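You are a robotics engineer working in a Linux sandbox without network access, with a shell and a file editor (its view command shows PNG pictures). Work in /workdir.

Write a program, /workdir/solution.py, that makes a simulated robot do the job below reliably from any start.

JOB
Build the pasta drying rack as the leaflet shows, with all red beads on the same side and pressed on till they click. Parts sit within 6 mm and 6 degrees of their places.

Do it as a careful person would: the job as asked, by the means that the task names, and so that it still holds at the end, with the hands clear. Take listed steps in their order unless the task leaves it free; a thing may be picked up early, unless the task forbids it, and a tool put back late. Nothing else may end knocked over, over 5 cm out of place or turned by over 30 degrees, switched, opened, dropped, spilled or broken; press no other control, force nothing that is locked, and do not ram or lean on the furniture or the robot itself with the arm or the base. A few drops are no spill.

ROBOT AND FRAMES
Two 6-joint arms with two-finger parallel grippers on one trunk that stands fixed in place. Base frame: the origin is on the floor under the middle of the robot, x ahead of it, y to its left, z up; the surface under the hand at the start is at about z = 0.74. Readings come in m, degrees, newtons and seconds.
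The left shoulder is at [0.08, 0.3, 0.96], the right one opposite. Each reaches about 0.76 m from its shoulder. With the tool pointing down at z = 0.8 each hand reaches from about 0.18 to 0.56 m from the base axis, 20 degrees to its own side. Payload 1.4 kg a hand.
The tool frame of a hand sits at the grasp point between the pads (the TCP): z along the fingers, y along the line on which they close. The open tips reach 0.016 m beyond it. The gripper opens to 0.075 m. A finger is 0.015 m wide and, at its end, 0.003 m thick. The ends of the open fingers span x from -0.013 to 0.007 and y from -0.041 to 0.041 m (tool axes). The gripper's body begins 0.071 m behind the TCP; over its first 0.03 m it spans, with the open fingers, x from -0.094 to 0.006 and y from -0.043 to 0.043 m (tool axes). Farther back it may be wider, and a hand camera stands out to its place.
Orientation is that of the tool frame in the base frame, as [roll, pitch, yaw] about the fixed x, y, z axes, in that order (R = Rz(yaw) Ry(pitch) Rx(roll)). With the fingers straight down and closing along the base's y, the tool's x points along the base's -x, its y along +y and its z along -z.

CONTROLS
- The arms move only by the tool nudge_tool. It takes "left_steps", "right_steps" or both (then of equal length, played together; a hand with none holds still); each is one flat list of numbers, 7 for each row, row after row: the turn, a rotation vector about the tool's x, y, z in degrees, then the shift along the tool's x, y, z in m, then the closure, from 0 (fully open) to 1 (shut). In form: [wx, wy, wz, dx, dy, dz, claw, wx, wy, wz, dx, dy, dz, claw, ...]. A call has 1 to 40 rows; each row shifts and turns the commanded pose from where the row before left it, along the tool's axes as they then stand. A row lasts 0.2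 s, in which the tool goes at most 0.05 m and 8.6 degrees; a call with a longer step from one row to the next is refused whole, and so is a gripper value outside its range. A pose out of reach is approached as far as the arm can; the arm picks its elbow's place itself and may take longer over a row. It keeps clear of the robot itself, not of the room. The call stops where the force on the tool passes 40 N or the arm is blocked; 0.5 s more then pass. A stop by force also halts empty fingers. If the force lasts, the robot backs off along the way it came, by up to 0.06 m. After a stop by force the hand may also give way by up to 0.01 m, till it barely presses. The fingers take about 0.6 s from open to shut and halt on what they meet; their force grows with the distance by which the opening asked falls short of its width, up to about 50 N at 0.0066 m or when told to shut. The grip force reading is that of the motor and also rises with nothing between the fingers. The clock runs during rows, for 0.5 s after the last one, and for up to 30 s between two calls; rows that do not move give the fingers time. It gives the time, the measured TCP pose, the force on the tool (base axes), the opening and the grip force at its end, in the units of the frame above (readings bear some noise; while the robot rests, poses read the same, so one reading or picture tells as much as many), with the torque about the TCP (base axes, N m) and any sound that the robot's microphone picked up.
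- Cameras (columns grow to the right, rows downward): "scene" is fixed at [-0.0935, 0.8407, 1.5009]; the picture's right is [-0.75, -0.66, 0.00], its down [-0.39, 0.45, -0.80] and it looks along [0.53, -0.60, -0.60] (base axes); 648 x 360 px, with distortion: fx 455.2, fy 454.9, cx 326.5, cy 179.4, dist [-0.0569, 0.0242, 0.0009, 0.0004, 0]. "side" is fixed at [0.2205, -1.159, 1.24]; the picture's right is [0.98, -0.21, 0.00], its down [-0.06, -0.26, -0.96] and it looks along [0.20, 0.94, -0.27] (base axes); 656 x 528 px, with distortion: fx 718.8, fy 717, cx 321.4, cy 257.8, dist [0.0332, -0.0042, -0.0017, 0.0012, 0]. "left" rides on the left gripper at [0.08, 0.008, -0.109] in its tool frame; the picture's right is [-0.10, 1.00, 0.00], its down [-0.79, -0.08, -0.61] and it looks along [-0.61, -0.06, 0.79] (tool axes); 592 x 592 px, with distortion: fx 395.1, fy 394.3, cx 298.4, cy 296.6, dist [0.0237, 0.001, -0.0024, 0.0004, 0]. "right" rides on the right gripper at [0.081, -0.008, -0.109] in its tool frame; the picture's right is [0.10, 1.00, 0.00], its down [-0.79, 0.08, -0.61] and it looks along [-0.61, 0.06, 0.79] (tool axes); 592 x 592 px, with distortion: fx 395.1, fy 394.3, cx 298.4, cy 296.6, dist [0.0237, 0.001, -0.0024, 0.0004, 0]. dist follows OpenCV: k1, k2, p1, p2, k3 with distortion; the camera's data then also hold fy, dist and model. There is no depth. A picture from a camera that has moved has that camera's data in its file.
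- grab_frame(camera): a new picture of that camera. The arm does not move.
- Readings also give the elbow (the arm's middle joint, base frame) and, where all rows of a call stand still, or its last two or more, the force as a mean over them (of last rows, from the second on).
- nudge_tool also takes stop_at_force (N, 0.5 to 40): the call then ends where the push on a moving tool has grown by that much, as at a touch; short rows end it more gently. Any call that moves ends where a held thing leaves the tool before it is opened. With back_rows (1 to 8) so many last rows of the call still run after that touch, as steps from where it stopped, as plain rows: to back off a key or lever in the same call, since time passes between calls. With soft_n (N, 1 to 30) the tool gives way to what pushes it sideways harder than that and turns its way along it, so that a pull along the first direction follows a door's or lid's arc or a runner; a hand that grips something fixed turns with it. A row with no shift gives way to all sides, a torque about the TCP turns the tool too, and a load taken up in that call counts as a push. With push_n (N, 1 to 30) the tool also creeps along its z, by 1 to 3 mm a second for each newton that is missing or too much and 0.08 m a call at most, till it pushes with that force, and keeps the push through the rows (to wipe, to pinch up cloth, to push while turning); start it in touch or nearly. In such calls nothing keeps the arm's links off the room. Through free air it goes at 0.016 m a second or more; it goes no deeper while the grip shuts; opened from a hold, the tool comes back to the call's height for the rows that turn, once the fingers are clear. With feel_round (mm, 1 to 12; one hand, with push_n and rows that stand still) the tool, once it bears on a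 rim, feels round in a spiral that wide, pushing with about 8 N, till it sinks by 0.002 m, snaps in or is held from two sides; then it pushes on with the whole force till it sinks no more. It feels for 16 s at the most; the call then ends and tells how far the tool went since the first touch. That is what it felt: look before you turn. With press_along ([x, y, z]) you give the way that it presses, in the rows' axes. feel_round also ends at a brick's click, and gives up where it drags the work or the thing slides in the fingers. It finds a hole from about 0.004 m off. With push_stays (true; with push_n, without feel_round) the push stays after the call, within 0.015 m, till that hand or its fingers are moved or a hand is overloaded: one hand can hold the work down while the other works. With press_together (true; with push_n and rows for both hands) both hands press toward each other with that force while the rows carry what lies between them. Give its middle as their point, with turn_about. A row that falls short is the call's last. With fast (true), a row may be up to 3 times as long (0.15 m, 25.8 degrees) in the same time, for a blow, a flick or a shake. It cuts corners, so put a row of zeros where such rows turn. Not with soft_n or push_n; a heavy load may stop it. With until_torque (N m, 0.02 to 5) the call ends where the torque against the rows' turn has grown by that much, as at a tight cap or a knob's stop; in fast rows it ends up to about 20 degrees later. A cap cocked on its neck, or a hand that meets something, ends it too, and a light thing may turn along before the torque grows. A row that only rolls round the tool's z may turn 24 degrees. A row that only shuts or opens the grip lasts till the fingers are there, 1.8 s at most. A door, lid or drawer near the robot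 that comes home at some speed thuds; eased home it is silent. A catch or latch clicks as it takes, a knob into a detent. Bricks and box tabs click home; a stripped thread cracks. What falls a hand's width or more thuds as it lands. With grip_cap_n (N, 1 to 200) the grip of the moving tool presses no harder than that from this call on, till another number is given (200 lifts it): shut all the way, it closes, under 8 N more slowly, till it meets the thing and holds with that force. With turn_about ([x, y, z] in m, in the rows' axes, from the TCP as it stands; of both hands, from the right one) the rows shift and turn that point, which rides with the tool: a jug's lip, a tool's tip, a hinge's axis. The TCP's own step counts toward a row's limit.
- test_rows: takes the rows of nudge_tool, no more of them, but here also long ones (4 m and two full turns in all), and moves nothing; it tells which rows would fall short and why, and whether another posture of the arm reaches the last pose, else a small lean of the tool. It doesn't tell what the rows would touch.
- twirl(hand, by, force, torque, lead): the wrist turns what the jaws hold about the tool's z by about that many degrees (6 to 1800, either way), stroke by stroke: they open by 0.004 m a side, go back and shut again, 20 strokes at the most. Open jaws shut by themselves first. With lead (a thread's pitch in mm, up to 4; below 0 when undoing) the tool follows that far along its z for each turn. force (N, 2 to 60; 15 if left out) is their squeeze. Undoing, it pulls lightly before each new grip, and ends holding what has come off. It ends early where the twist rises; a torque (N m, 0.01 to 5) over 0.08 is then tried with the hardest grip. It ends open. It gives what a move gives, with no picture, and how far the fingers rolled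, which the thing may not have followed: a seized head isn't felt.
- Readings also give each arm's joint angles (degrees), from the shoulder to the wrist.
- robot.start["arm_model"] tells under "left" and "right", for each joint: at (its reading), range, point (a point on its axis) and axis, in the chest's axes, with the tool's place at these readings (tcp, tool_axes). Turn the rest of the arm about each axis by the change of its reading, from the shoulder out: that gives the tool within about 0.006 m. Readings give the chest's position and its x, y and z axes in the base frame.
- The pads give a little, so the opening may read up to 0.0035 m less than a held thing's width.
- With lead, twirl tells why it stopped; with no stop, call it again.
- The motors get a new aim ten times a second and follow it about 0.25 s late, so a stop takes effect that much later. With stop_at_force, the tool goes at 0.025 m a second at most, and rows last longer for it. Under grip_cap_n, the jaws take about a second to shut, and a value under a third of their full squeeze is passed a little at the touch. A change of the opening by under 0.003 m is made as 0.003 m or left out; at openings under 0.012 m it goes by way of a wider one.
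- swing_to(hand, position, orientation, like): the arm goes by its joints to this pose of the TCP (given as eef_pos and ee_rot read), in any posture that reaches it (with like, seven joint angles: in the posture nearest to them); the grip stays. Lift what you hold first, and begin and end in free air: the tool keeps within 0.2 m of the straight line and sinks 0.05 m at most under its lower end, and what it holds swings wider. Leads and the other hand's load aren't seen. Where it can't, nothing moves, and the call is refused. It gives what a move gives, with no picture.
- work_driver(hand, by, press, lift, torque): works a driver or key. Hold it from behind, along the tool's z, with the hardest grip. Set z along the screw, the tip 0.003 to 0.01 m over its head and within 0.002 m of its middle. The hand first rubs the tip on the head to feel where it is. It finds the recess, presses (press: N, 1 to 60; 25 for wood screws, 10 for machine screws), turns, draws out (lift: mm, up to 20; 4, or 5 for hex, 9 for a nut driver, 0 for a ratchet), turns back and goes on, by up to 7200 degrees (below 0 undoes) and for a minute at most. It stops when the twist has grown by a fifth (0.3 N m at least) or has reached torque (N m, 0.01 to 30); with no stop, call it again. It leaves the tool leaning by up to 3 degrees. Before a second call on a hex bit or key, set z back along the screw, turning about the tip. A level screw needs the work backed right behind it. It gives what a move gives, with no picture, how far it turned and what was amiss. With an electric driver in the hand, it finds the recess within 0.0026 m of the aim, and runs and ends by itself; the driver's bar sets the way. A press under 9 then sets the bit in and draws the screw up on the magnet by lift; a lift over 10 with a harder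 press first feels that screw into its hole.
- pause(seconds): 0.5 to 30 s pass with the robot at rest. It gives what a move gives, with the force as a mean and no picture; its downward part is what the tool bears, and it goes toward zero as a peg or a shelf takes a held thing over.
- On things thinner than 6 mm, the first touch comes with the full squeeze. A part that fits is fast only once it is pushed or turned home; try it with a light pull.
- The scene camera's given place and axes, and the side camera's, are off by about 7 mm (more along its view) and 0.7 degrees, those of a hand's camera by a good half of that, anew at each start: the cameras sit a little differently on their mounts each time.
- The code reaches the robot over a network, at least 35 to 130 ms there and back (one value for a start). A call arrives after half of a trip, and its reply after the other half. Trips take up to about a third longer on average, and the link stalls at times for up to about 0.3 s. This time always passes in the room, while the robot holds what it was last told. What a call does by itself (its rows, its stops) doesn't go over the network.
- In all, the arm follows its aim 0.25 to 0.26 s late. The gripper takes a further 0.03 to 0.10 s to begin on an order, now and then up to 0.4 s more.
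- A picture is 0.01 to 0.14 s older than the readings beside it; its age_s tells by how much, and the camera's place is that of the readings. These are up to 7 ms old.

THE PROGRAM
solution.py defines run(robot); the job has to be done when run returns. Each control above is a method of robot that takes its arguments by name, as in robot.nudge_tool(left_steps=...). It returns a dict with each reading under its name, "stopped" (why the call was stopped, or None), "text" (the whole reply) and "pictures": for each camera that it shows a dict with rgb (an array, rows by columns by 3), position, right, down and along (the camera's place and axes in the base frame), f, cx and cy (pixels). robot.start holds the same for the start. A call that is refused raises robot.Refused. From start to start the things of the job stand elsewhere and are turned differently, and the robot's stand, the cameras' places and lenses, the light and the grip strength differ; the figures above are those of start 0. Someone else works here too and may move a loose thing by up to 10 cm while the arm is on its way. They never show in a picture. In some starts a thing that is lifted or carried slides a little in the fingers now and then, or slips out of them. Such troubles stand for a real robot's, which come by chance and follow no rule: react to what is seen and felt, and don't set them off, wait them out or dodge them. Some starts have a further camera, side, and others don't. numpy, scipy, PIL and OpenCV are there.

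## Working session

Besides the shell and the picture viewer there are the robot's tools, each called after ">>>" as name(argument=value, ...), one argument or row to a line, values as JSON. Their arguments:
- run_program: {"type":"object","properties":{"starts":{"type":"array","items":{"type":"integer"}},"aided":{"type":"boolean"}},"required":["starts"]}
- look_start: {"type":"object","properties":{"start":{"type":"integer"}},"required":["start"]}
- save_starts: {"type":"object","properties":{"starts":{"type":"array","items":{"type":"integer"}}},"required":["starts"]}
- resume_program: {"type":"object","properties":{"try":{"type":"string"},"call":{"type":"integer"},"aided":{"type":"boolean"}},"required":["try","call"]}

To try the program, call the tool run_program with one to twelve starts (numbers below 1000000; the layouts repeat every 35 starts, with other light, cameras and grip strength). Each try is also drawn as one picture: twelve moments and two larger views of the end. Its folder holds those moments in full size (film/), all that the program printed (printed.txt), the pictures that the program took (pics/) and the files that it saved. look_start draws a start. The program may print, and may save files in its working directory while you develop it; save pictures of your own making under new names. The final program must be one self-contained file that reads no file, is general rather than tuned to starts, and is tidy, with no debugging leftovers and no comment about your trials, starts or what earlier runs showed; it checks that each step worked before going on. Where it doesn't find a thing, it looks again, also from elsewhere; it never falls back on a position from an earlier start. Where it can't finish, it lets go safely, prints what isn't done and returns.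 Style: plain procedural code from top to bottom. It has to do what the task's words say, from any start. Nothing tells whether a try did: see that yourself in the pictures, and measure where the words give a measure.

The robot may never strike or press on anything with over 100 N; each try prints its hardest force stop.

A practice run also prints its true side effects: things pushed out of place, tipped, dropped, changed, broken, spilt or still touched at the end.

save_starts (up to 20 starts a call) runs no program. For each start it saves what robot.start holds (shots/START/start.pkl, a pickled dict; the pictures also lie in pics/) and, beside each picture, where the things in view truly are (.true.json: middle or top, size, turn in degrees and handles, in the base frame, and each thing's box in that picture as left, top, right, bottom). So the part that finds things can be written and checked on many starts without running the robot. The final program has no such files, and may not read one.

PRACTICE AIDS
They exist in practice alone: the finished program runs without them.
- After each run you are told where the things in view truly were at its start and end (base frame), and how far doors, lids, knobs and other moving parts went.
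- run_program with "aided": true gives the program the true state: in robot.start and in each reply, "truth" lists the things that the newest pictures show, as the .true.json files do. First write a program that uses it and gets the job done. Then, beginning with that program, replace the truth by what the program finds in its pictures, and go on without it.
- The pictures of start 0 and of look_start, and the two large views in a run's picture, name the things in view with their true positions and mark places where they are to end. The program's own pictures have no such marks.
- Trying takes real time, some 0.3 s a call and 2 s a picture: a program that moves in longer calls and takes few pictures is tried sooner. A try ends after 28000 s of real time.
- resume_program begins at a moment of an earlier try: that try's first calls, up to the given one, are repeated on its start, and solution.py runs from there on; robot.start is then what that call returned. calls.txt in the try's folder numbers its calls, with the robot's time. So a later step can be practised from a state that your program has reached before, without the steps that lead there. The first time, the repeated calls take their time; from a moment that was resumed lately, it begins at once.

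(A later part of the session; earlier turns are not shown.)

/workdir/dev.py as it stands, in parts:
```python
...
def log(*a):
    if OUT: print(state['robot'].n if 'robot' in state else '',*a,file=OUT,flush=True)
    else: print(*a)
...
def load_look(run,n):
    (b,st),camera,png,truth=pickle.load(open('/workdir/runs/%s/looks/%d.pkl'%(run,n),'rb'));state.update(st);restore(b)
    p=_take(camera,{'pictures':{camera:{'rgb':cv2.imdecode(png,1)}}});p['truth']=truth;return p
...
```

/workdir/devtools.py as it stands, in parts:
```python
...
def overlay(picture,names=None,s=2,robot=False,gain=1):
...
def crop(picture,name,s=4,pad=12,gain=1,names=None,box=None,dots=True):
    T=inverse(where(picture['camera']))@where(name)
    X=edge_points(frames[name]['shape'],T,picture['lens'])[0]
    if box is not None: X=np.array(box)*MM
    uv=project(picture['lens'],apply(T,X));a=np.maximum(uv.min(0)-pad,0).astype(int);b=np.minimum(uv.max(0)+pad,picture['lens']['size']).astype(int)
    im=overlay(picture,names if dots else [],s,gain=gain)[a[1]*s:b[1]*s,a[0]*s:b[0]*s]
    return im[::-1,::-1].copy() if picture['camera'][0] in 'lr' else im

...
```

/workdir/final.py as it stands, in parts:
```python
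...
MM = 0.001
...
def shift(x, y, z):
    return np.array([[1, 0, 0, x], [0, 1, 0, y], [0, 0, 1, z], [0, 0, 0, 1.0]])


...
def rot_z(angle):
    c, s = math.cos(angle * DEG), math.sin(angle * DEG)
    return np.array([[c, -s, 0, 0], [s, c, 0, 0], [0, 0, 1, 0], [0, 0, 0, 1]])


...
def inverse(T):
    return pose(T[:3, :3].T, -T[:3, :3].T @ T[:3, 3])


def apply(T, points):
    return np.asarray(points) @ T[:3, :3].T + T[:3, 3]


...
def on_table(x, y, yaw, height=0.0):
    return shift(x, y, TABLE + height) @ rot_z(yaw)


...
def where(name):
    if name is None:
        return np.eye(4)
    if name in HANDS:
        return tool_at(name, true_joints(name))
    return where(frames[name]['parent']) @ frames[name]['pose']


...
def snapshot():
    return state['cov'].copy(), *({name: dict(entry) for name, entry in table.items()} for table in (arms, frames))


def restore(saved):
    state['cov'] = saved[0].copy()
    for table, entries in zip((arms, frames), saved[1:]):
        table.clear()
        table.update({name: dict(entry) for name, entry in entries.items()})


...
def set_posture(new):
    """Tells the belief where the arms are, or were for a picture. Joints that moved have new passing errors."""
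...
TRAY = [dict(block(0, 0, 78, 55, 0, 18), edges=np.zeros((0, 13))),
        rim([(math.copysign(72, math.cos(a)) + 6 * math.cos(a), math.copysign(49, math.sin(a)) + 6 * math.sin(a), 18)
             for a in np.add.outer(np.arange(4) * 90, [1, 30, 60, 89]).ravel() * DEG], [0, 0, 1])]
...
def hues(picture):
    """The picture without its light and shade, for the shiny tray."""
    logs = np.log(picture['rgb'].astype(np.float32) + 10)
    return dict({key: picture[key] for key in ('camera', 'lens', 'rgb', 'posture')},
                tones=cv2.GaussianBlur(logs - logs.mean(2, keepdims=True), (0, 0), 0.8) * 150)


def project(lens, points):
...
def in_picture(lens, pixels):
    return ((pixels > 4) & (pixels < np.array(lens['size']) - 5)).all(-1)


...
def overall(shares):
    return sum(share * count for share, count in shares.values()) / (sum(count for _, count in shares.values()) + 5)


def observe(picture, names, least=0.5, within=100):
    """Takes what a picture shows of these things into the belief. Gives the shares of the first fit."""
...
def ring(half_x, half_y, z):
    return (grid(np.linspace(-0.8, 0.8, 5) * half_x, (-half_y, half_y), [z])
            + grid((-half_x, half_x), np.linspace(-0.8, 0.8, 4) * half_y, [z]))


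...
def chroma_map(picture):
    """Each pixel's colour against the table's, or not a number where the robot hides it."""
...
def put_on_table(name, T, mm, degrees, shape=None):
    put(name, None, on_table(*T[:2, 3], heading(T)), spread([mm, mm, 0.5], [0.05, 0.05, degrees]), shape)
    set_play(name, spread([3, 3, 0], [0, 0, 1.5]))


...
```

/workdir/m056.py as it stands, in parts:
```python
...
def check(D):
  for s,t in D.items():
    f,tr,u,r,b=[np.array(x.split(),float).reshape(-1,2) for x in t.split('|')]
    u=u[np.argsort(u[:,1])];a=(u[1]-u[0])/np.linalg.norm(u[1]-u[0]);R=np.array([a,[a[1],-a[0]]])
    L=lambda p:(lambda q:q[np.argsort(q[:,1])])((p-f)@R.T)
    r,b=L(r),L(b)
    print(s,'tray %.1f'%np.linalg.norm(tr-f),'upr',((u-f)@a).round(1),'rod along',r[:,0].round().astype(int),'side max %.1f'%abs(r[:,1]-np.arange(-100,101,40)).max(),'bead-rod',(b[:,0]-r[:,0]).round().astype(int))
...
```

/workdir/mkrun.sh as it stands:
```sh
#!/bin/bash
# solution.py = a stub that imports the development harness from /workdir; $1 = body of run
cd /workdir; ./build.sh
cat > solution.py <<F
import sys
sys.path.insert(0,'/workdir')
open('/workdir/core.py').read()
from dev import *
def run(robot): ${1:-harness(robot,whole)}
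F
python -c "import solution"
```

View /workdir/runs/058_start196/film.png

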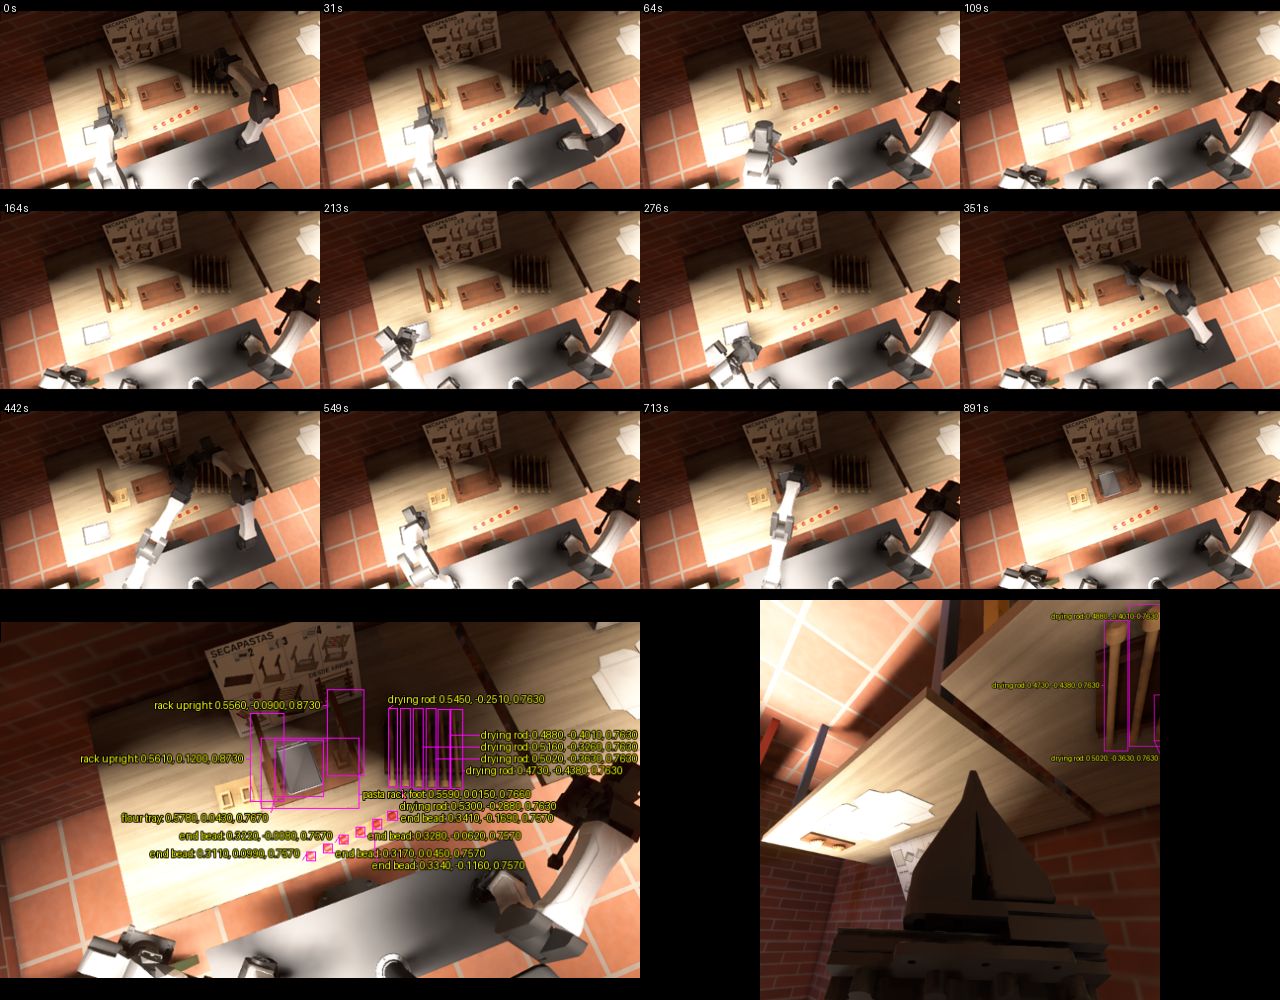

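```bash
cd /workdir && cmp solution.py final_058.py; cat > m058.py <<'E'
from m056 import check
check({178:"564 44|565 44|553 -61 574 148|662 29 623 34 583 39 543 41 504 48 464 53|596 167 637 162 675 157 557 169 477 181 518 176",
192:"539 -54|538 -53|550 50 527 -158|637 -69 599 -65 558 -61 518 -56 479 -50 439 -45|613 63 651 58 572 67 453 83 532 72 492 78",
194:"566 34|565 35|548 -69 584 136|664 12 625 19 586 26 546 33 506 41 467 49|647 146 687 138 608 152 568 159 528 167 489 176",
195:"591 60|589 61|587 -44 594 165|691 55 651 56 611 57 570 58 530 60 491 63|655 184 695 183 534 188 615 185 574 187 495 191",
198:"590 98|591 98|577 -6 604 201|491 110 650 86 689 80 610 91 570 95 531 100|507 237 667 213 705 207 547 228 627 218 586 223",
200:"539 46|540 46|545 151 534 -58|639 37 599 39 559 42 519 46 479 48 439 51|646 165 527 174 446 180 607 168 487 177 567 170",
201:"572 58|573 60|570 -47 574 163|672 51 633 52 593 53 513 57 552 56 472 60|675 179 635 180 515 185 595 181 555 184 475 188"})
E
python m058.py; cat src/n_tray.py; ls runs/058_start196/pics | wc -l; grep -n "grab_frame" runs/058_start196/calls.txt | tail -3
```

```text
178 tray 1.0 upr [-105.6  104.5] rod along [-1 -2 -5 -3 -4 -5] side max 1.0 bead-rod [129 129 129 129 129 129]
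192 tray 1.4 upr [-104.7  104.6] rod along [-2 -3 -4 -5 -4 -4] side max 0.9 bead-rod [129 129 129 129 129 128]
194 tray 1.4 upr [-104.6  103.6] rod along [-2 -3 -4 -4 -5 -5] side max 1.1 bead-rod [129 128 128 128 129 128]
195 tray 2.2 upr [-104.1  105. ] rod along [ 0 -2 -3 -2 -2 -2] side max 1.0 bead-rod [128 128 129 128 128 128]
198 tray 1.0 upr [-104.8  103.9] rod along [-1 -6 -6 -4 -4 -5] side max 1.2 bead-rod [128 129 129 128 128 128]
200 tray 1.0 upr [-104.1  105.2] rod along [ 0 -1 -1 -3 -4 -4] side max 0.3 bead-rod [129 129 128 128 129 128]
201 tray 2.2 upr [-105.  105.] rod along [ 0 -2 -2 -5 -5 -5] side max 1.1 bead-rod [128 128 128 128 128 128]
# ---------------------------------------------------------------- the tray

TILTS = (0, 8, 16, 24)      # far from the shoulder the hand has to lean, and the tray tips with it


def tray_grips():
    """Grips on the tray's walls. They cost more if its weight twists it between the pads, or the camera is near its plane."""
    for wall, across in zip((0, 90, 180, 270), (54.5, 77.5) * 2):
        for along, turn, pitch in itertools.product((0, -25, 25), (0, 180), range(-30, 41, 10)):
            tips = rot_z(wall) @ shift(along * MM, across * MM, (7.5 + 0.08 * abs(pitch)) * MM) @ rot_z(turn)
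            yield tips @ rot_y(180 - pitch) @ shift(0, 0, -0.015), abs(along) / 50 + across / 100 + max(0, pitch - 25) / 8


def tipped(grip, tilt, height=0):
    """A turn of the tray that lifts its far side, about a line so many mm up the gripped wall."""
    x, y, _ = grip[:3, 1] * (grip[:3, 1] @ grip[:3, 3])
    wall = round(math.atan2(-x, y) / math.pi * 2) * 90
    hinge = rot_z(wall) @ shift(0, (78 if wall % 180 else 55) * MM, height * MM)
    return hinge @ rot_x(-tilt) @ inverse(hinge)


def tray_place(flip=0, out=0, height=0):
    """The tray's pose so many mm toward the robot from its place, and above it."""
    return where('foot') @ shift(0, math.copysign(out * MM, -where('foot')[0, 1]), (PLATE_TOP + height) * MM) @ rot_z(flip)


def laying(hand, grips):
    """Options for the way to lay the tray down, for each of these grips."""
    for flip in (0, 180):
        places = [tray_place(flip, out, height) for out, height in ((0, 4), (0, 45), (50, 45), (90, 45), (150, 45))]
        for grip, tilt in itertools.product(grips, TILTS):
            yield tilt / 12, hand, list(places @ (tipped(grip, tilt) @ grip)), (flip, tilt)


def bring_tray_near():
    """Draws the tray to a free place nearer the left shoulder, turned to it as it will be on the foot."""
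    around, edge, now = on_the_table('tray'), outline(78, 55), where('tray')
    x, y = (where('foot') - SHOULDER['left'])[:2, 3]
    turn = rot_z(heading(where('foot')) - math.atan2(y, x) / DEG)
    sites = {(reach, bearing): raised(SHOULDER['left'], TABLE - 0.96) @ rot_z(bearing) @ shift(reach, 0, 0) @ turn
             for reach in np.arange(0.36, 0.7, 0.01) for bearing in range(-40, 50, 2)}

    def cost(key):
        gap = room_at_site(sites[key], edge, around)
        return math.exp((0.02 - gap) / 0.002) + math.exp((key[0] - 0.48) / 0.04) + 4 * length((sites[key] - now)[:2, 3])

    grips = [(tipped(grip, tilt, 13) @ grip, 0.002, extra + tilt / 12) for grip, extra in tray_grips() for tilt in TILTS]
    draw('tray', sites[min(sites, key=cost)], grips, edge, 0.02)


def taking_tray():
    """Options for a grip that takes the tray from where it is and can lay it on the foot."""
    T = where('tray')
    for (grip, extra), hand in itertools.product(tray_grips(), HANDS):
        leans = [(tilt, tipped(grip, tilt, 13)) for tilt in TILTS]
        leans = [(tilt, lean) for tilt, lean in leans if joints_for(hand, T @ lean @ grip)[1] > 2]
        for (tilt, lean), (cost, _, poses, _) in itertools.product(leans, laying(hand, [grip]) if leans else ()):
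            taking = [raised(T, 0.004) @ lean @ grip, T @ lean @ grip @ BACK, raised(T, 0.05) @ lean @ grip]
            yield extra + cost + tilt / 12, hand, taking + poses, (hand, grip, lean)


def tray_plan():
    """Chooses how to take the tray. While all ways are awkward, it draws the tray nearer."""
    for most in (4, 5, 6) if frames['tray']['parent'] is None and where('tray')[2, 3] < TABLE + 0.004 else ():
        try:
            return choose(taking_tray(), 0.02, ['tray'], most)
        except NoWay:
            with contextlib.suppress(NoWay):
                bring_tray_near()
    return choose(taking_tray(), 0.02, ['tray'])


def take_tray():
    if frames['tray']['parent'] != 'foot':
        take_view('left', ['tray'])
        watch(['left'], 'tray')
    hand, grip, lean = tray_plan()
    approach(hand, 'tray', lean @ grip, 0.02, spread([3, 2, 2], [1.5, 3, 1.5]))
    pinch(hand, 'tray', 0.002)
    frames['tray']['pose'] = frames['tray']['pose'] @ lean
    clasp(hand, 'tray', grip, True)
    slide(hand, raised(where(hand), 0.05))
    watch([hand], 'tray')


def lay_tray():
    """Lays the held tray on the foot. Seen from one end only, it seems some 2 mm farther off than it is."""
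    hand, grip = carrier('tray'), inverse(frames['tray']['pose'])
    flip, tilt = choose(laying(hand, [grip]), 0.02)
    sight = tray_place(flip) - tray_place(flip) @ grip @ frames[hand + ' camera']['pose']
    log('tilt', tilt)

    def tray_at(out, height):
        return shift(*unit(sight[:2, 3]) * 2 * MM, 0) @ tray_place(flip, out, height) @ tipped(grip, tilt)

    way = [holding('tray', tray_at(out, height)) for out, height in ((150, 45), (70, 45), (0, 45), (0, 0))]
    go(hand, way[0], way)
    watch([hand], 'tray')
    slide(hand, holding('tray', tray_at(0, 45)), 0.007)
    arms[hand]['way out'] = where(hand)
    for height in (40, 10, 2, -2):
        watch([hand], 'tray', 'foot')
        log(' ', height, miss_of('tray', tray_at(0, 0)).round(1))
        slide(hand, holding('tray', tray_at(0, height)), 0.005)
        if height > 0:
            settle(hand, tray_at(0, height), spread([1.2, 1.2, 2], 1.2), frames['tray']['pose'])
    let_go(hand, 'tray', 'foot', 0.015 + tilt / 4000, raised(where(hand), 0.04))
    put('tray', 'foot', inverse(where('foot')) @ tray_place(flip), spread([4, 4, 0.3], [0.2, 0.2, 2]))
    withdraw(hand)


def tray_miss():
    """Looks with both hands how many mm or degrees the tray lies off the middle of the foot."""
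    for hand in HANDS:
        take_view(hand, ['tray'], 'foot')
    watch(HANDS, 'tray')
    miss = min((miss_of('tray', tray_place(flip)) for flip in (0, 180)), key=length)
    log('tray', miss.round(1))
    return max(length(miss[:3]), length(miss[3:]))


def place_tray(*tolerances):
    """Lays the tray on the foot, again and again till it lies within the next of these tolerances."""
    for allowed in tolerances:
        if frames['tray']['parent'] != 'foot' or tray_miss() > allowed:
            if not in_hand(['tray']):
                take_tray()
            lay_tray()
        else:
            return
    if tray_miss() > 5.5:
        raise Failed('the tray is off the middle')


194
275:275 764.7 s grab_frame
277:277 766.8 s grab_frame
279:279 772.9 s grab_frame
```

```bash
cd /workdir && ./mkrun.sh "harness(robot,lambda:whole(0,4))"; sed -n 1,231p src/f_vision.py
```

```text
# ---------------------------------------------------------------- fitting shapes to pictures

JITTER = spread(0.3, 0.07)      # errors that all things in one picture share, as a shift of the camera
SWELL = 0.4 * MM                # round things look thinner or thicker by about this much, as the light falls


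def take_picture(camera, reply=None):
    rgb = (reply or state['robot'].grab_frame(camera=camera))['pictures'][camera]['rgb']
    return {'camera': camera + ' camera', 'lens': state['lenses'][camera], 'rgb': rgb, 'posture': posture(),
            'tones': np.sqrt(rgb.astype(np.float32) + 10) * 10}


def hues(picture):
    """The picture without its light and shade, for the shiny tray."""
    logs = np.log(picture['rgb'].astype(np.float32) + 10)
    return dict({key: picture[key] for key in ('camera', 'lens', 'rgb', 'posture')},
                tones=cv2.GaussianBlur(logs - logs.mean(2, keepdims=True), (0, 0), 0.8) * 150)


def project(lens, points):
    depth = np.maximum(points[..., 2], 1e-3)
    x, y = (points[..., 0] / depth).clip(-1.5, 1.5), (points[..., 1] / depth).clip(-1.5, 1.5)
    k1, k2, p1, p2, k3 = lens['dist']
    r = x * x + y * y
    gain = 1 + r * (k1 + r * (k2 + r * k3))
    return np.stack([lens['f'] * (x * gain + 2 * p1 * x * y + p2 * (r + 2 * x * x)) + lens['cx'],
                     lens['fy'] * (y * gain + p1 * (r + 2 * y * y) + 2 * p2 * x * y) + lens['cy']], -1)


def in_picture(lens, pixels):
    return ((pixels > 4) & (pixels < np.array(lens['size']) - 5)).all(-1)


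def hand_screens(T, width):
    fingers = [(T @ shift(0, side * width / 2, 0), part) for side in (-1, 1) for part in FINGERS[side]]
    return fingers + [(T, part) for part in HAND_BODY]


def robot_screens(hands=HANDS):
    """The parts of the robot that can hide things: solids with their poses, and balls."""
    placed = [entry for hand in hands for entry in hand_screens(where(hand), arms[hand]['width'])]
    placed += [(np.eye(4), part) for part in ROOM[1:]]
    balls = [link_balls(links(hand, true_joints(hand))) for hand in hands]
    return placed, np.vstack([np.zeros((0, 4))] + balls)


def screens_of(names):
    return [(where(name), part) for name in names for part in solids(frames[name]['shape'])]


def behind_balls(points, eye, balls):
    rays, centres = points - eye, balls[:, :3] - eye
    share = (rays @ centres.T / (rays * rays).sum(1)[:, None]).clip(0, 1)
    return length(share[..., None] * rays[:, None] - centres) < balls[:, 3]


def hidden(points, eye, placed, balls=np.zeros((0, 4))):
    out = behind_balls(points, eye, balls).any(1)
    if not placed:
        return out
    bounds = np.array([np.r_[apply(T, part['middle']), length(part['half'])] for T, part in placed])
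    for (T, part), near in zip(placed, behind_balls(points, eye, bounds).T):
        near &= ~out
        if near.any():
            normals = part['planes'][:, :3] @ T[:3, :3].T
            height = (points[near] - T[:3, 3]) @ normals.T + part['planes'][:, 3] + 3e-4
            rise = (eye - points[near]) @ normals.T
            share = -height / np.where(abs(rise) < 1e-9, 1e-9, rise)
            out[near] = np.where(rise < 0, share, 0).max(1).clip(0) < np.where(rise >= 0, share, 1).min(1).clip(None, 1)
    return out


def edge_points(shape, T, lens, gap=4):
    """Points on the outline and creases of a shape at T in the camera, and the edges' directions there."""
    edges, eye = np.vstack([part['edges'] for part in shape]), inverse(T)[:3, 3]
    first, second = (((eye - edges[:, :3]) * edges[:, i:i + 3]).sum(1) > 0 for i in (6, 9))
    edges = edges[(first != second) | (first & (edges[:, 12] > 0))]
    if not len(edges):
        return np.zeros((0, 3)), np.zeros((0, 3))
    along, ray = edges[:, 3:6] - edges[:, :3], (edges[:, :3] + edges[:, 3:6]) / 2 - eye
    ends = np.cumsum(np.r_[0, length(np.cross(along, ray)) / (ray * ray).sum(1) * lens['f']])
    marks = np.interp(np.arange(0.1, ends[-1], max(gap, ends[-1] / 700)), ends, np.arange(len(ends)))
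    index = marks.astype(int)
    return edges[index, :3] + (marks - index)[:, None] * along[index], unit(along[index])


def edge_pixels(lens, T, points, directions):
    """Pixels of edge points, the edges' normals there, and how the pixels move with the thing's twist and swell."""
    pixels = project(lens, apply(T, points))
    slopes = np.stack([(project(lens, apply(T, points + step * 1e-5)) - pixels) / 1e-5 for step in np.eye(3)], -1)
    tangents = unit(np.einsum('nak,nk->na', slopes, directions))
    swelling = slopes @ unit(points * [0, 1, 1])[..., None]
    return pixels, tangents[:, ::-1] * [-1, 1], np.concatenate([slopes, np.cross(points[:, None], slopes), swelling], 2)


def swell_of(name):
    return SWELL * frames[name]['shape'][0]['round']


def visible_edges(picture, poses, rest, balls):
    """For things at poses in the camera: their edge points that nothing hides."""
    camera, out = where(picture['camera']), {}
    placed = rest + [(camera @ T, part) for name, T in poses.items() for part in solids(frames[name]['shape'])]
    for name, T in poses.items():
        points, directions = edge_points(frames[name]['shape'], T, picture['lens'])
        seen = in_picture(picture['lens'], project(picture['lens'], apply(T, points)))
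        seen[seen] = ~hidden(apply(camera @ T, points[seen]), camera[:3, 3], placed, balls)
        if name in RODS:        # the edge of a rod does not show against another rod
            others = screens_of(rod for rod in RODS if rod != name and rod in things())
            seen[seen] = ~hidden(apply(camera, apply(T, points[seen]) * 3), camera[:3, 3], others)
        if seen.sum() >= 8:
            out[name] = points[seen], directions[seen]
    return out


def nearest_edges(picture, pixels, normals, reach):
    """How far along each normal the likeliest edge lies, and how strong it is."""
    if 'sharp' not in picture:
        picture['sharp'] = cv2.GaussianBlur(picture['tones'], (0, 0), 0.7)
    steps, profile = np.arange(-reach - 1, reach + 1.01, 0.5), 0
    for aside in (-1.5, 0, 1.5):
        at = ((pixels + aside * normals[:, ::-1] * [-1, 1])[:, None] + steps[:, None] * normals[:, None]).astype(np.float32)
        profile = profile + cv2.remap(picture['sharp'], at, None, cv2.INTER_LINEAR, borderMode=cv2.BORDER_REPLICATE) / 3
    slope = length(profile[:, 2:] - profile[:, :-2])
    before, here, after, steps = slope[:, :-2], slope[:, 1:-1], slope[:, 2:], steps[2:-2]
    score = np.where((here >= before) & (here > after) & (here > 2), np.sqrt(here) * np.exp(-(steps / reach) ** 2), 0)
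    best = np.arange(len(pixels)), score.argmax(1)
    a, b, c = before[best], here[best], after[best]
    return steps[best[1]] + 0.25 * (a - c) / np.minimum(a - 2 * b + c, -1e-6), np.where(score[best] > 0, b, 0)


def edge_maps(picture, blur):
    """At half size, for eight directions of the normal: how much of an edge there is near each pixel."""
    if blur not in picture:
        if blur == 0:
            soft = cv2.GaussianBlur(picture['tones'], (0, 0), 1.2)
            x, y = (cv2.Sobel(soft, cv2.CV_32F, i, 1 - i, scale=0.125) for i in (1, 0))
            xx, xy, yy = (cv2.resize(cv2.transform(v, np.ones((1, 3))), None, fx=0.5, fy=0.5, interpolation=cv2.INTER_AREA)
                          for v in (x * x, x * y, y * y))
            across = [np.sqrt(abs(xx * math.cos(a) ** 2 + xy * math.sin(2 * a) + yy * math.sin(a) ** 2))
                      for a in np.arange(8) * math.pi / 8]
            picture[0] = np.array([across[i] - across[i - 4] - 0.3 for i in range(8)]).clip(0, 3) / 3
        else:
            picture[blur] = np.array([cv2.GaussianBlur(layer, (0, 0), blur / 2) for layer in edge_maps(picture, 0)])
    return picture[blur]


def rough_fit(picture, pixels, normals, slopes, within):
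    """Searches the unknowns (each of deviation 1) for the place where most edges agree, coarse to fine."""
    telling = length(np.einsum('na,nam->nm', normals, slopes)).clip(0.3, 10)
    keep = state['random'].choice(len(pixels), 260, p=telling / telling.sum())
    pixels, normals, slopes = pixels[keep], normals[keep], slopes[keep]
    sizes, axes = np.linalg.eigh(np.einsum('nam,nak->mk', slopes, slopes) / len(pixels))
    sizes, slopes = np.sqrt(sizes.clip(1e-6)), (slopes @ axes).astype(np.float32)
    layer = np.round(np.arctan2(normals[:, 1], normals[:, 0]) * 8 / math.pi).astype(int) % 8
    best, searched = np.zeros((1, len(sizes))), np.zeros(len(sizes), bool)
    for blur in (6, 3, 3, 1.5, 1.5):
        if blur < min(sizes.max(), within):
            wanted = sizes > blur / 2
            reach = np.where(searched, np.minimum(1, blur * 1.2 / sizes), np.minimum(1.3, within / sizes)) * wanted
            tries = np.repeat(best, (1500 if searched.any() else 4000) // len(best), 0)
            tries = np.vstack([best, tries + state['random'].normal(size=tries.shape) * reach]).astype(np.float32)
            maps = edge_maps(picture, blur)
            x, y = (((pixels[:, i] + 0.5 + tries @ slopes[:, i].T) / 2).astype(int).clip(0, maps.shape[2 - i] - 1) for i in (0, 1))
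            score = maps[layer, y, x].mean(1) * (1 - 0.006 * (tries ** 2).sum(1))
            best, searched = tries[np.argsort(-score)[:20]], searched | wanted
    return axes @ best[0]


def fit(picture, names, within=100):
    """Fits things to a picture within what the belief allows. Tells the share of each one's edges that
    are found, and gives the step of the unknowns and the loss of covariance that the fit stands for."""
    names = [name for name in names if not frames[name]['lost']]
    if not names:
        return {}, None, None
    links_to = [relative(name, picture['camera']) for name in names]
    H = np.vstack([np.eye(7, 6) @ J for _, J in links_to])
    jitter = np.vstack([np.eye(7, 6) @ adjoint(inverse(T)) for T, _ in links_to]) * JITTER
    swells = np.outer([swell_of(name) for name in names], np.eye(7)[6]).ravel()
    sizes, axes = np.linalg.eigh(H @ state['cov'] @ H.T + jitter @ jitter.T + np.diag(swells ** 2))
    sizes = np.sqrt(sizes.clip(1e-12))
    moves = dict(zip(names, (axes * sizes).reshape(len(names), 7, -1)))
    robot, balls = robot_screens()
    rest = robot + screens_of(name for name in things() if name not in names)
    found = np.zeros(len(sizes))
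    for reach in (0, 5, 3, 2, 1.5, 1.5):
        poses = {name: T @ from_twist(moves[name][:6] @ found) for name, (T, _) in zip(names, links_to)}
        if reach in (0, 5, 2):
            edges = visible_edges(picture, poses, rest, balls)
        if not edges:
            return {}, None, None
        parts = [edge_pixels(picture['lens'], poses[name], *edges[name]) for name in edges]
        pixels = np.vstack([part[0] + part[2][..., 6] * (moves[name][6] @ found) for part, name in zip(parts, edges)])
        normals = np.vstack([part[1] for part in parts])
        slopes = np.vstack([part[2] @ moves[name] for part, name in zip(parts, edges)])
        owner = np.repeat(np.arange(len(parts)), [len(part[0]) for part in parts])
        if reach == 0:
            found = rough_fit(picture, pixels, normals, slopes, within)
            continue
        offset, strength = nearest_edges(picture, pixels, normals, reach)
        slopes, step = np.einsum('na,nam->nm', normals, slopes), np.zeros(len(found))
        trust = (np.minimum(strength, 8) / 8) ** 2 / (0.6 ** 2 * np.maximum(1, np.bincount(owner) / 20))[owner]
        for width in (reach / 2, reach / 3, reach / 4, reach / 4):
            weight = trust / (1 + ((offset - slopes @ step) / width) ** 2)
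            information = slopes.T @ (slopes * weight[:, None]) + np.eye(len(found))
            step = np.linalg.solve(information, slopes.T @ (weight * offset) - found)
        found = found + step
    agrees = (abs(offset - slopes @ step) < 0.7) & (strength > 0)
    shares = {name: (agrees[owner == i].mean(), (owner == i).sum()) for i, name in enumerate(edges)}
    gain = state['cov'] @ H.T @ (axes / sizes)
    return shares, gain @ found, gain @ (np.eye(len(found)) - np.linalg.inv(information)) @ gain.T


def overall(shares):
    return sum(share * count for share, count in shares.values()) / (sum(count for _, count in shares.values()) + 5)


def observe(picture, names, least=0.5, within=100):
    """Takes what a picture shows of these things into the belief. Gives the shares of the first fit."""
    shares, step, loss = fit(picture, names, within)
    good = [name for name, (share, _) in shares.items() if share >= least]
    if overall(shares) < least - 0.1:
        return {name: (0, count) for name, (_, count) in shares.items()}
    if good and len(good) < len(shares):
        shares.update(observe(picture, good, least, within))
    elif good:
        correct(step)
        state['cov'] = state['cov'] - loss
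    return shares
```

>>> run_program(
  starts=[196],
  aided=false,
)

```text
start 196: the program ran to its end; ended at 603 s after 217 calls; force stops 0; side effects: none; picture: runs/059_start196/film.png
truly, at the start (base frame, m): pasta rack foot middle [0.506, -0.007, 0.766], turned -93.0 degrees; flour tray middle [0.399, 0.435, 0.749], turned -95.0 degrees; rack upright middle [0.555, 0.282, 0.867], turned -93.0 degrees; rack upright middle [0.552, 0.218, 0.867], turned -93.0 degrees; drying rod middle [0.545, -0.251, 0.763], turned -111.0 degrees; drying rod middle [0.53, -0.288, 0.763], turned -111.0 degrees; drying rod middle [0.516, -0.326, 0.763], turned -111.0 degrees; drying rod middle [0.502, -0.363, 0.763], turned -111.0 degrees; drying rod middle [0.488, -0.401, 0.763], turned -111.0 degrees; drying rod middle [0.473, -0.438, 0.763], turned -111.0 degrees; end bead middle [0.311, 0.099, 0.757], turned -174.0 degrees; end bead middle [0.317, 0.045, 0.757], turned -174.0 degrees; end bead middle [0.322, -0.008, 0.757], turned -174.0 degrees; end bead middle [0.328, -0.062, 0.757], turned -174.0 degrees; end bead middle [0.334, -0.116, 0.757], turned -174.0 degrees; end bead middle [0.341, -0.169, 0.757], turned 7.0 degrees
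truly, at the end (base frame, m): pasta rack foot middle [0.557, 0.014, 0.766], turned -91.0 degrees; flour tray middle [0.399, 0.435, 0.749], turned -95.0 degrees; rack upright middle [0.559, 0.119, 0.873], turned -91.0 degrees; rack upright middle [0.555, -0.091, 0.873], turned -91.0 degrees; drying rod middle [0.545, -0.251, 0.763], turned -111.0 degrees; drying rod middle [0.53, -0.288, 0.763], turned -111.0 degrees; drying rod middle [0.516, -0.326, 0.763], turned -111.0 degrees; drying rod middle [0.502, -0.363, 0.763], turned -111.0 degrees; drying rod middle [0.488, -0.401, 0.763], turned -111.0 degrees; drying rod middle [0.473, -0.438, 0.763], turned -111.0 degrees; end bead middle [0.311, 0.099, 0.757], turned -174.0 degrees; end bead middle [0.317, 0.045, 0.757], turned -174.0 degrees; end bead middle [0.322, -0.008, 0.757], turned -174.0 degrees; end bead middle [0.328, -0.062, 0.757], turned -174.0 degrees; end bead middle [0.334, -0.116, 0.757], turned -174.0 degrees; end bead middle [0.341, -0.169, 0.757], turned 7.0 degrees
Trying again, as not found: tray.
Trying again, as the tray is not seen where it should be.
Trying again, as no arm can do it from there.
Trying again, as no arm can do it from there.
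Trying again, as no arm can do it from there.
Trying again, as no arm can do it from there.
Trying again, as no arm can do it from there.
Trying again, as no arm can do it from there.
```

```bash
cd /workdir && cp final_058.py solution.py && grep -E "STEP|guess|TROUBLE|FAILED|DROPPED|tray" runs/059_start196/out.txt | cut -c1-140 | uniq -c | head -60; ls runs/059_start196/looks | sort -n | tr '\n' ' '; cat v2.py
```

```text
      1 0 STEP 0 survey
      1 6 guess foot 0.74 [ 0.5  -0.01  0.74]
      1 6 guess cradle 0.64 
      1 6 guess leaflet 0.64 
      1 6 guess holder 0.72 [0.55 0.25 0.74]
      1 8 guess cradle 0.61 
      1 8 guess leaflet 0.61 
      1 10 guess cradle 0.58 
      1 10 guess leaflet 0.58 
      1 12 guess cradle 0.56 
      1 12 guess cradle 0.6 [ 0.51 -0.35  0.74]
      3 12 guess leaflet 0.56 
      1 12 guess leaflet 0.9 [ 0.74 -0.03  0.74]
      1 20 guess strip 0.91 [ 0.33 -0.04  0.74]
      1 20 guess tray 0.55 
      1 22 guess tray 0.55 
      1 24 guess tray 0.55 
      5 26 guess tray 0.55 
      1 33 guess tray 0.55 
      1 35 guess tray 0.55 
      1 37 guess tray 0.55 
      5 39 guess tray 0.55 
      1 40 TROUBLE not found: tray
      1 54 guess tray 0.56 
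      1 56 guess tray 0.72 [0.66 0.7  0.74]
      1 57 STEP 1 set_up_foot
      1 71 STEP 2 fit_upright -1
      1 120 STEP 3 fit_upright 1
      1 173 STEP 4 place_tray 3.5 3.5 4 4.5
      1 175   wide tray 1 0.0 0.74
      1 175   look l tray:0.75/110 d18.8/0.4
      1 180   look l tray:0.39/135 d0.0/0.0
      1 182   look l tray:0.24/125 d0.0/0.0
      1 182 TROUBLE the tray is not seen where it should be
     12 188 guess tray 0.66 [0.65 0.72 0.74]
     12 195 guess tray 0.58 [0.65 0.72 0.74]
     12 201 guess tray 0.55 [0.65 0.72 0.74]
      5 207 guess tray 0.55 [0.65 0.72 0.74]
      1 207 guess tray 0.58 [0.65 0.71 0.76]
      1 209   wide tray 1 0.0 0.56
      1 209   wide tray 4 0.56 0.82
      1 209   look l tray:0.84/123 d23.7/5.4
      1 209 TROUBLE no arm can do it from there
      1 210   look l tray:0.84/123 d0.5/0.2
      1 210 TROUBLE no arm can do it from there
      1 211   look l tray:0.81/123 d0.2/0.1
      1 211 TROUBLE no arm can do it from there
      1 212   look l tray:0.82/123 d0.2/0.1
      1 212 TROUBLE no arm can do it from there
      1 213   look l tray:0.83/123 d0.1/0.0
      1 213 TROUBLE no arm can do it from there
      1 214   look l tray:0.82/123 d0.1/0.0
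      1 214 TROUBLE no arm can do it from there
      1 215   look l tray:0.82/123 d0.1/0.0
      1 215 TROUBLE no arm can do it from there
      1 215 FAILED no arm can do it from there ['whole', 'attempt', 'attempt', 'place_tray', 'take_tray', 'tray_plan', 'choose']
0.pkl 2.pkl 4.pkl 6.pkl 8.pkl 10.pkl 12.pkl 16.pkl 18.pkl 20.pkl 22.pkl 24.pkl 26.pkl 29.pkl 31.pkl 33.pkl 35.pkl 37.pkl 39.pkl 40.pkl 42.pkl 44.pkl 46.pkl 50.pkl 52.pkl 54.pkl 56.pkl 61.pkl 63.pkl 65.pkl 71.pkl 73.pkl 75.pkl 78.pkl 82.pkl 88.pkl 89.pkl 98.pkl 104.pkl 108.pkl 110.pkl 112.pkl 114.pkl 116.pkl 119.pkl 120.pkl 122.pkl 124.pkl 127.pkl 130.pkl 135.pkl 136.pkl 140.pkl 145.pkl 150.pkl 163.pkl 165.pkl 167.pkl 169.pkl 172.pkl 173.pkl 175.pkl 180.pkl 182.pkl 185.pkl 186.pkl 187.pkl 188.pkl 191.pkl 193.pkl 195.pkl 197.pkl 199.pkl 201.pkl 203.pkl 205.pkl 207.pkl 209.pkl 210.pkl 211.pkl 212.pkl 213.pkl 214.pkl 215.pkl # v2.py RUN:n ... : overlays from several runs
import sys
from dev import *
if os.path.exists('tmp/m.png'): os.remove('tmp/m.png')
ims=[];S=520
for a in sys.argv[1:]:
    run,n=a.split(':');p=load_look(run.replace('.','_start'),int(n))
    im=overlay(p,s=2,gain=1.3);im=im[::-1,::-1].copy() if p['camera'][:3] in('lef','rig') else im
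    f=S/max(im.shape);im=cv2.resize(im,None,fx=f,fy=f,interpolation=cv2.INTER_AREA);b=np.zeros((S,S,3),np.uint8);b[:im.shape[0],:im.shape[1]]=im[:S,:S]
    cv2.putText(b,a+p['camera'][:2],(3,18),0,.6,(255,255,255),2);ims.append(b)
c=2 if len(ims) in(2,4) else min(3,len(ims))
while len(ims)%c: ims.append(ims[0]*0)
cv2.imwrite('tmp/m.png',np.vstack([np.hstack(ims[i:i+c]) for i in range(0,len(ims),c)]))
```

```bash
cd /workdir && cat > t33.py <<'E'
from dev import *
run='059_start196';ims=[]
for n in(16,18,20,22,24,50,52,56,209):
    p=load_look(run,n);im=p['rgb'][:,:,::-1].copy()
    if n in(56,209) and 'tray' in frames: im=overlay(p,['tray'],1)
    im=cv2.resize(im[::-1,::-1],(400,400),interpolation=cv2.INTER_AREA);cv2.putText(im,str(n),(3,18),0,.6,(255,0,0),2);ims.append(im)
cv2.imwrite('tmp/m.png',np.vstack([np.hstack(ims[i:i+3]) for i in(0,3,6)]))
E
python t33.py
```

```text
(no output)
```

View /workdir/tmp/m.png

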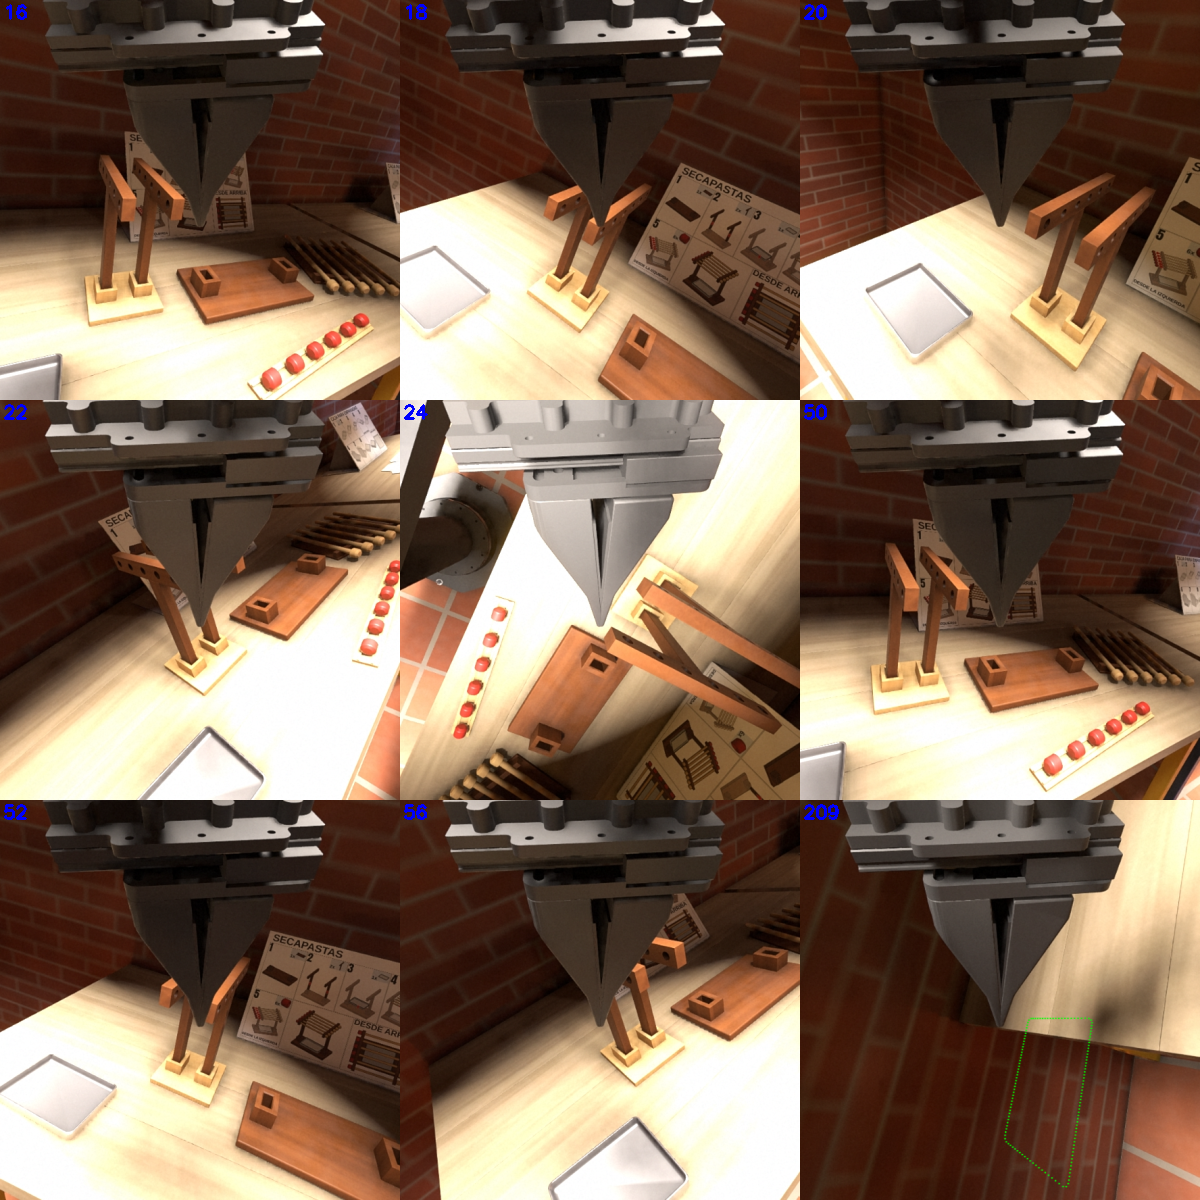

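```bash
cd /workdir && cat > t34.py <<'E'
from dev import *
run='059_start196';T=on_table(.399,.435,-95);ims=[]
load_look(run,173);B=snapshot()
for n in(18,20,52,56):
    p=load_look(run,n);restore(B);set_posture(p['posture'])
    C=inverse(where(p['camera']))@T
    def val(pts):
        uv=project(p['lens'],apply(C,np.array(pts)*MM)).astype(int);uv=uv[in_picture(p['lens'],uv)];return p['rgb'][uv[:,1],uv[:,0]]
    a,b=val(ring(60,38,5)),val(ring(100,78,0))
    print(n,'in',*np.percentile(a,[10,50,90],axis=0).astype(int),'out',*np.percentile(b,[10,50,90],axis=0).astype(int))
    uv=project(p['lens'],apply(C,[0,0,.01])).astype(int);x,y=np.clip(uv-125,0,592-250)
    h=hues(p)['tones'];c=chroma_map(p)
    row=[p['rgb'][:,:,::-1],np.clip(128+h[:,:,::-1]*3,0,255).astype(np.uint8),np.repeat((p['rgb'][:,:,:1]>=248)*np.uint8(255),3,2)]
    ims.append(np.vstack([r[y:y+250,x:x+250][::-1,::-1] for r in row]))
cv2.imwrite('tmp/m.png',np.hstack(ims))
E
python t34.py; sed -n 58,60p src/d_shapes.py
```

```text
18 in [247 232 226] [253 248 241] [255 255 255] out [253 254 244] [255 255 254] [255 255 255]
20 in [224 212 206] [251 240 234] [255 255 254] out [253 241 189] [255 254 253] [255 255 255]
52 in [235 221 214] [254 245 238] [255 255 255] out [253 252 234] [255 255 249] [255 255 255]
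56 in [226 215 207] [245 230 224] [255 255 255] out [254 223 179] [255 249 196] [255 255 232]
TRAY = [dict(block(0, 0, 78, 55, 0, 18), edges=np.zeros((0, 13))),
        rim([(math.copysign(72, math.cos(a)) + 6 * math.cos(a), math.copysign(49, math.sin(a)) + 6 * math.sin(a), 18)
             for a in np.add.outer(np.arange(4) * 90, [1, 30, 60, 89]).ravel() * DEG], [0, 0, 1])]
```

View /workdir/tmp/m.png

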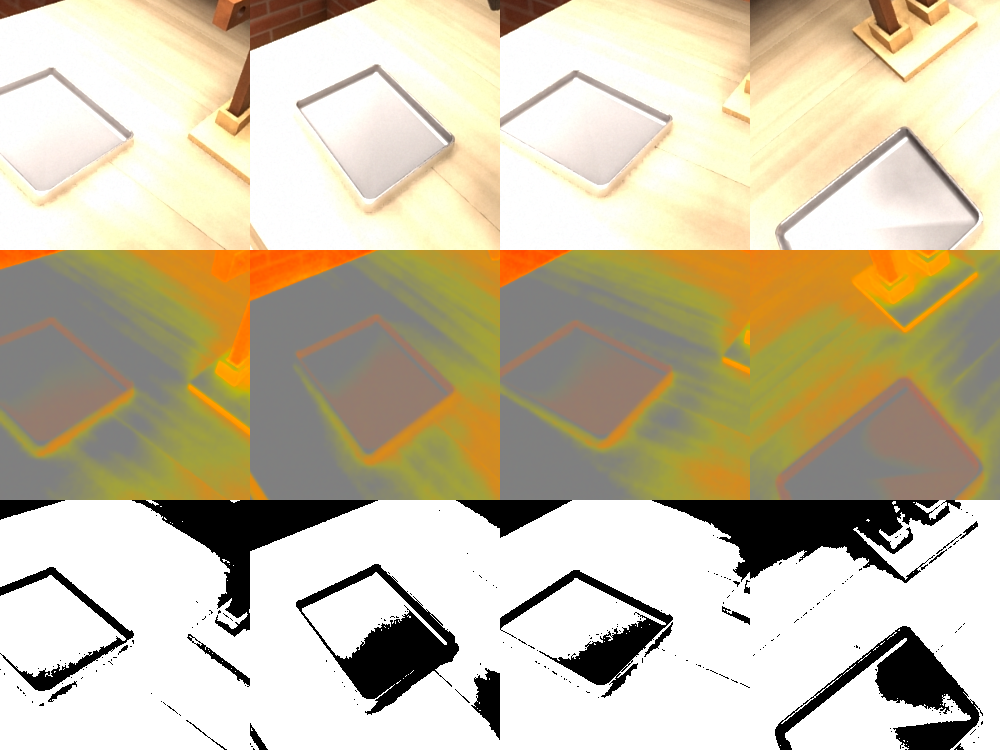

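```bash
cd /workdir && cat > t35.py <<'E'
from dev import *
core.log=lambda *a:None
run='059_start196';T=on_table(.399,.435,-95)
ns=[n for n in(16,18,20,22,26,50,52,54,56,191,193,199,201,203) if os.path.exists('runs/%s/looks/%d.pkl'%(run,n))]
P=[load_look(run,n) for n in ns];load_look(run,54);B=snapshot()
old=core.hues
def mk(k):
    def hues(picture):
        h=old(picture);rgb=picture['rgb']
        glare=(cv2.blur((rgb[...,0]>250).astype(np.float32),(61,61))*4-1.6).clip(0,1)
        h['tones']=h['tones']+(np.log(rgb[...,1]+10.)-5.58).astype(np.float32)[...,None]*glare[...,None]*k
        return h
    return hues
for k in(0,40,80):
    H=mk(k);out=[]
    for n,p in zip(ns,P):
        r=[]
        for U in(T@shift(.006,-.005,0)@rot_z(3),T@shift(.023,.023,0)@rot_z(90),T@shift(-.023,-.023,0)@rot_z(90),T@shift(.023,-.023,0)@rot_z(90),T@shift(-.023,.023,0)@rot_z(90)):
            restore(B);set_posture(p['posture']);put_on_table('tray',U,15,5,TRAY);sh=observe(H(p),['tray'],.5,100)
            r.append((overall(sh),sh.get('tray',(0,0))[1],((where('tray')-T)[:2,3]/MM).round().astype(int)))
        if r[0][1]>40: out.append('%d:%.2f(%d)%s/%.2f'%(n,*r[0],max(x[0] for x in r[1:])))
    print(k,*out)
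E
python t35.py
```

```text
0 18:0.44(59)[-6 -6]/0.58 20:0.00(92)[-6 -6]/0.43 22:0.77(57)[-1 -2]/0.73 26:0.74(110)[-2 -1]/0.00 52:0.41(77)[-6 -6]/0.00 54:0.43(92)[-6 -6]/0.42 56:0.76(66)[ 0 -1]/0.65 191:0.52(62)[-1 -2]/0.66 193:0.48(85)[-5 -4]/0.00 201:0.00(42)[-6 -6]/0.40 203:0.00(86)[-6 -6]/0.00
40 18:0.57(62)[ -5 -14]/0.59 20:0.46(92)[-6 -6]/0.43 22:0.80(56)[-3  0]/0.75 26:0.00(110)[-6 -6]/0.43 52:0.51(76)[-5 -4]/0.44 54:0.00(92)[-6 -6]/0.43 56:0.61(66)[-1 -1]/0.62 191:0.45(62)[-6 -6]/0.63 193:0.46(85)[-6 -6]/0.00 201:0.57(42)[-3 -7]/0.43 203:0.49(85)[-5 -4]/0.42
80 18:0.65(58)[-14 -14]/0.53 20:0.00(92)[-6 -6]/0.40 22:0.75(55)[-1  0]/0.75 26:0.44(109)[-6 -6]/0.41 52:0.52(77)[-5 -7]/0.46 54:0.00(92)[-6 -6]/0.00 56:0.67(65)[-3  1]/0.60 191:0.40(62)[-6 -6]/0.58 193:0.41(87)[-6 -6]/0.00 201:0.68(42)[-1 -8]/0.45 203:0.00(87)[-6 -6]/0.42
```

```bash
cd /workdir && cat > t36.py <<'E'
from dev import *
core.log=lambda *a:None
run='059_start196';T=on_table(.399,.435,-95);ims=[]
P=[load_look(run,n) for n in(20,26,54,203)];load_look(run,54);B=snapshot()
for p in P:
    restore(B);set_posture(p['posture']);put_on_table('tray',T,2,1,TRAY);print(observe(p,['tray'],.3,100),((where('tray')-T)[:2,3]/MM).round(1))
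    im=crop(p,'tray',3,10,names=['tray']);b=np.zeros((480,600,3),np.uint8);b[:min(480,im.shape[0]),:min(600,im.shape[1])]=im[:480,:600];ims.append(b)
cv2.imwrite('tmp/m.png',np.vstack([np.hstack(ims[:2]),np.hstack(ims[2:])]))
E
python t36.py
```

```text
{'tray': (np.float64(0.6304347826086957), np.int64(92))} [ 0.1 -2.1]
{'tray': (np.float64(0.5363636363636364), np.int64(110))} [0.5 0.8]
{'tray': (np.float64(0.5434782608695652), np.int64(92))} [ 0.6 -1.8]
{'tray': (np.float64(0.6162790697674418), np.int64(86))} [ 0.5 -2.8]
```

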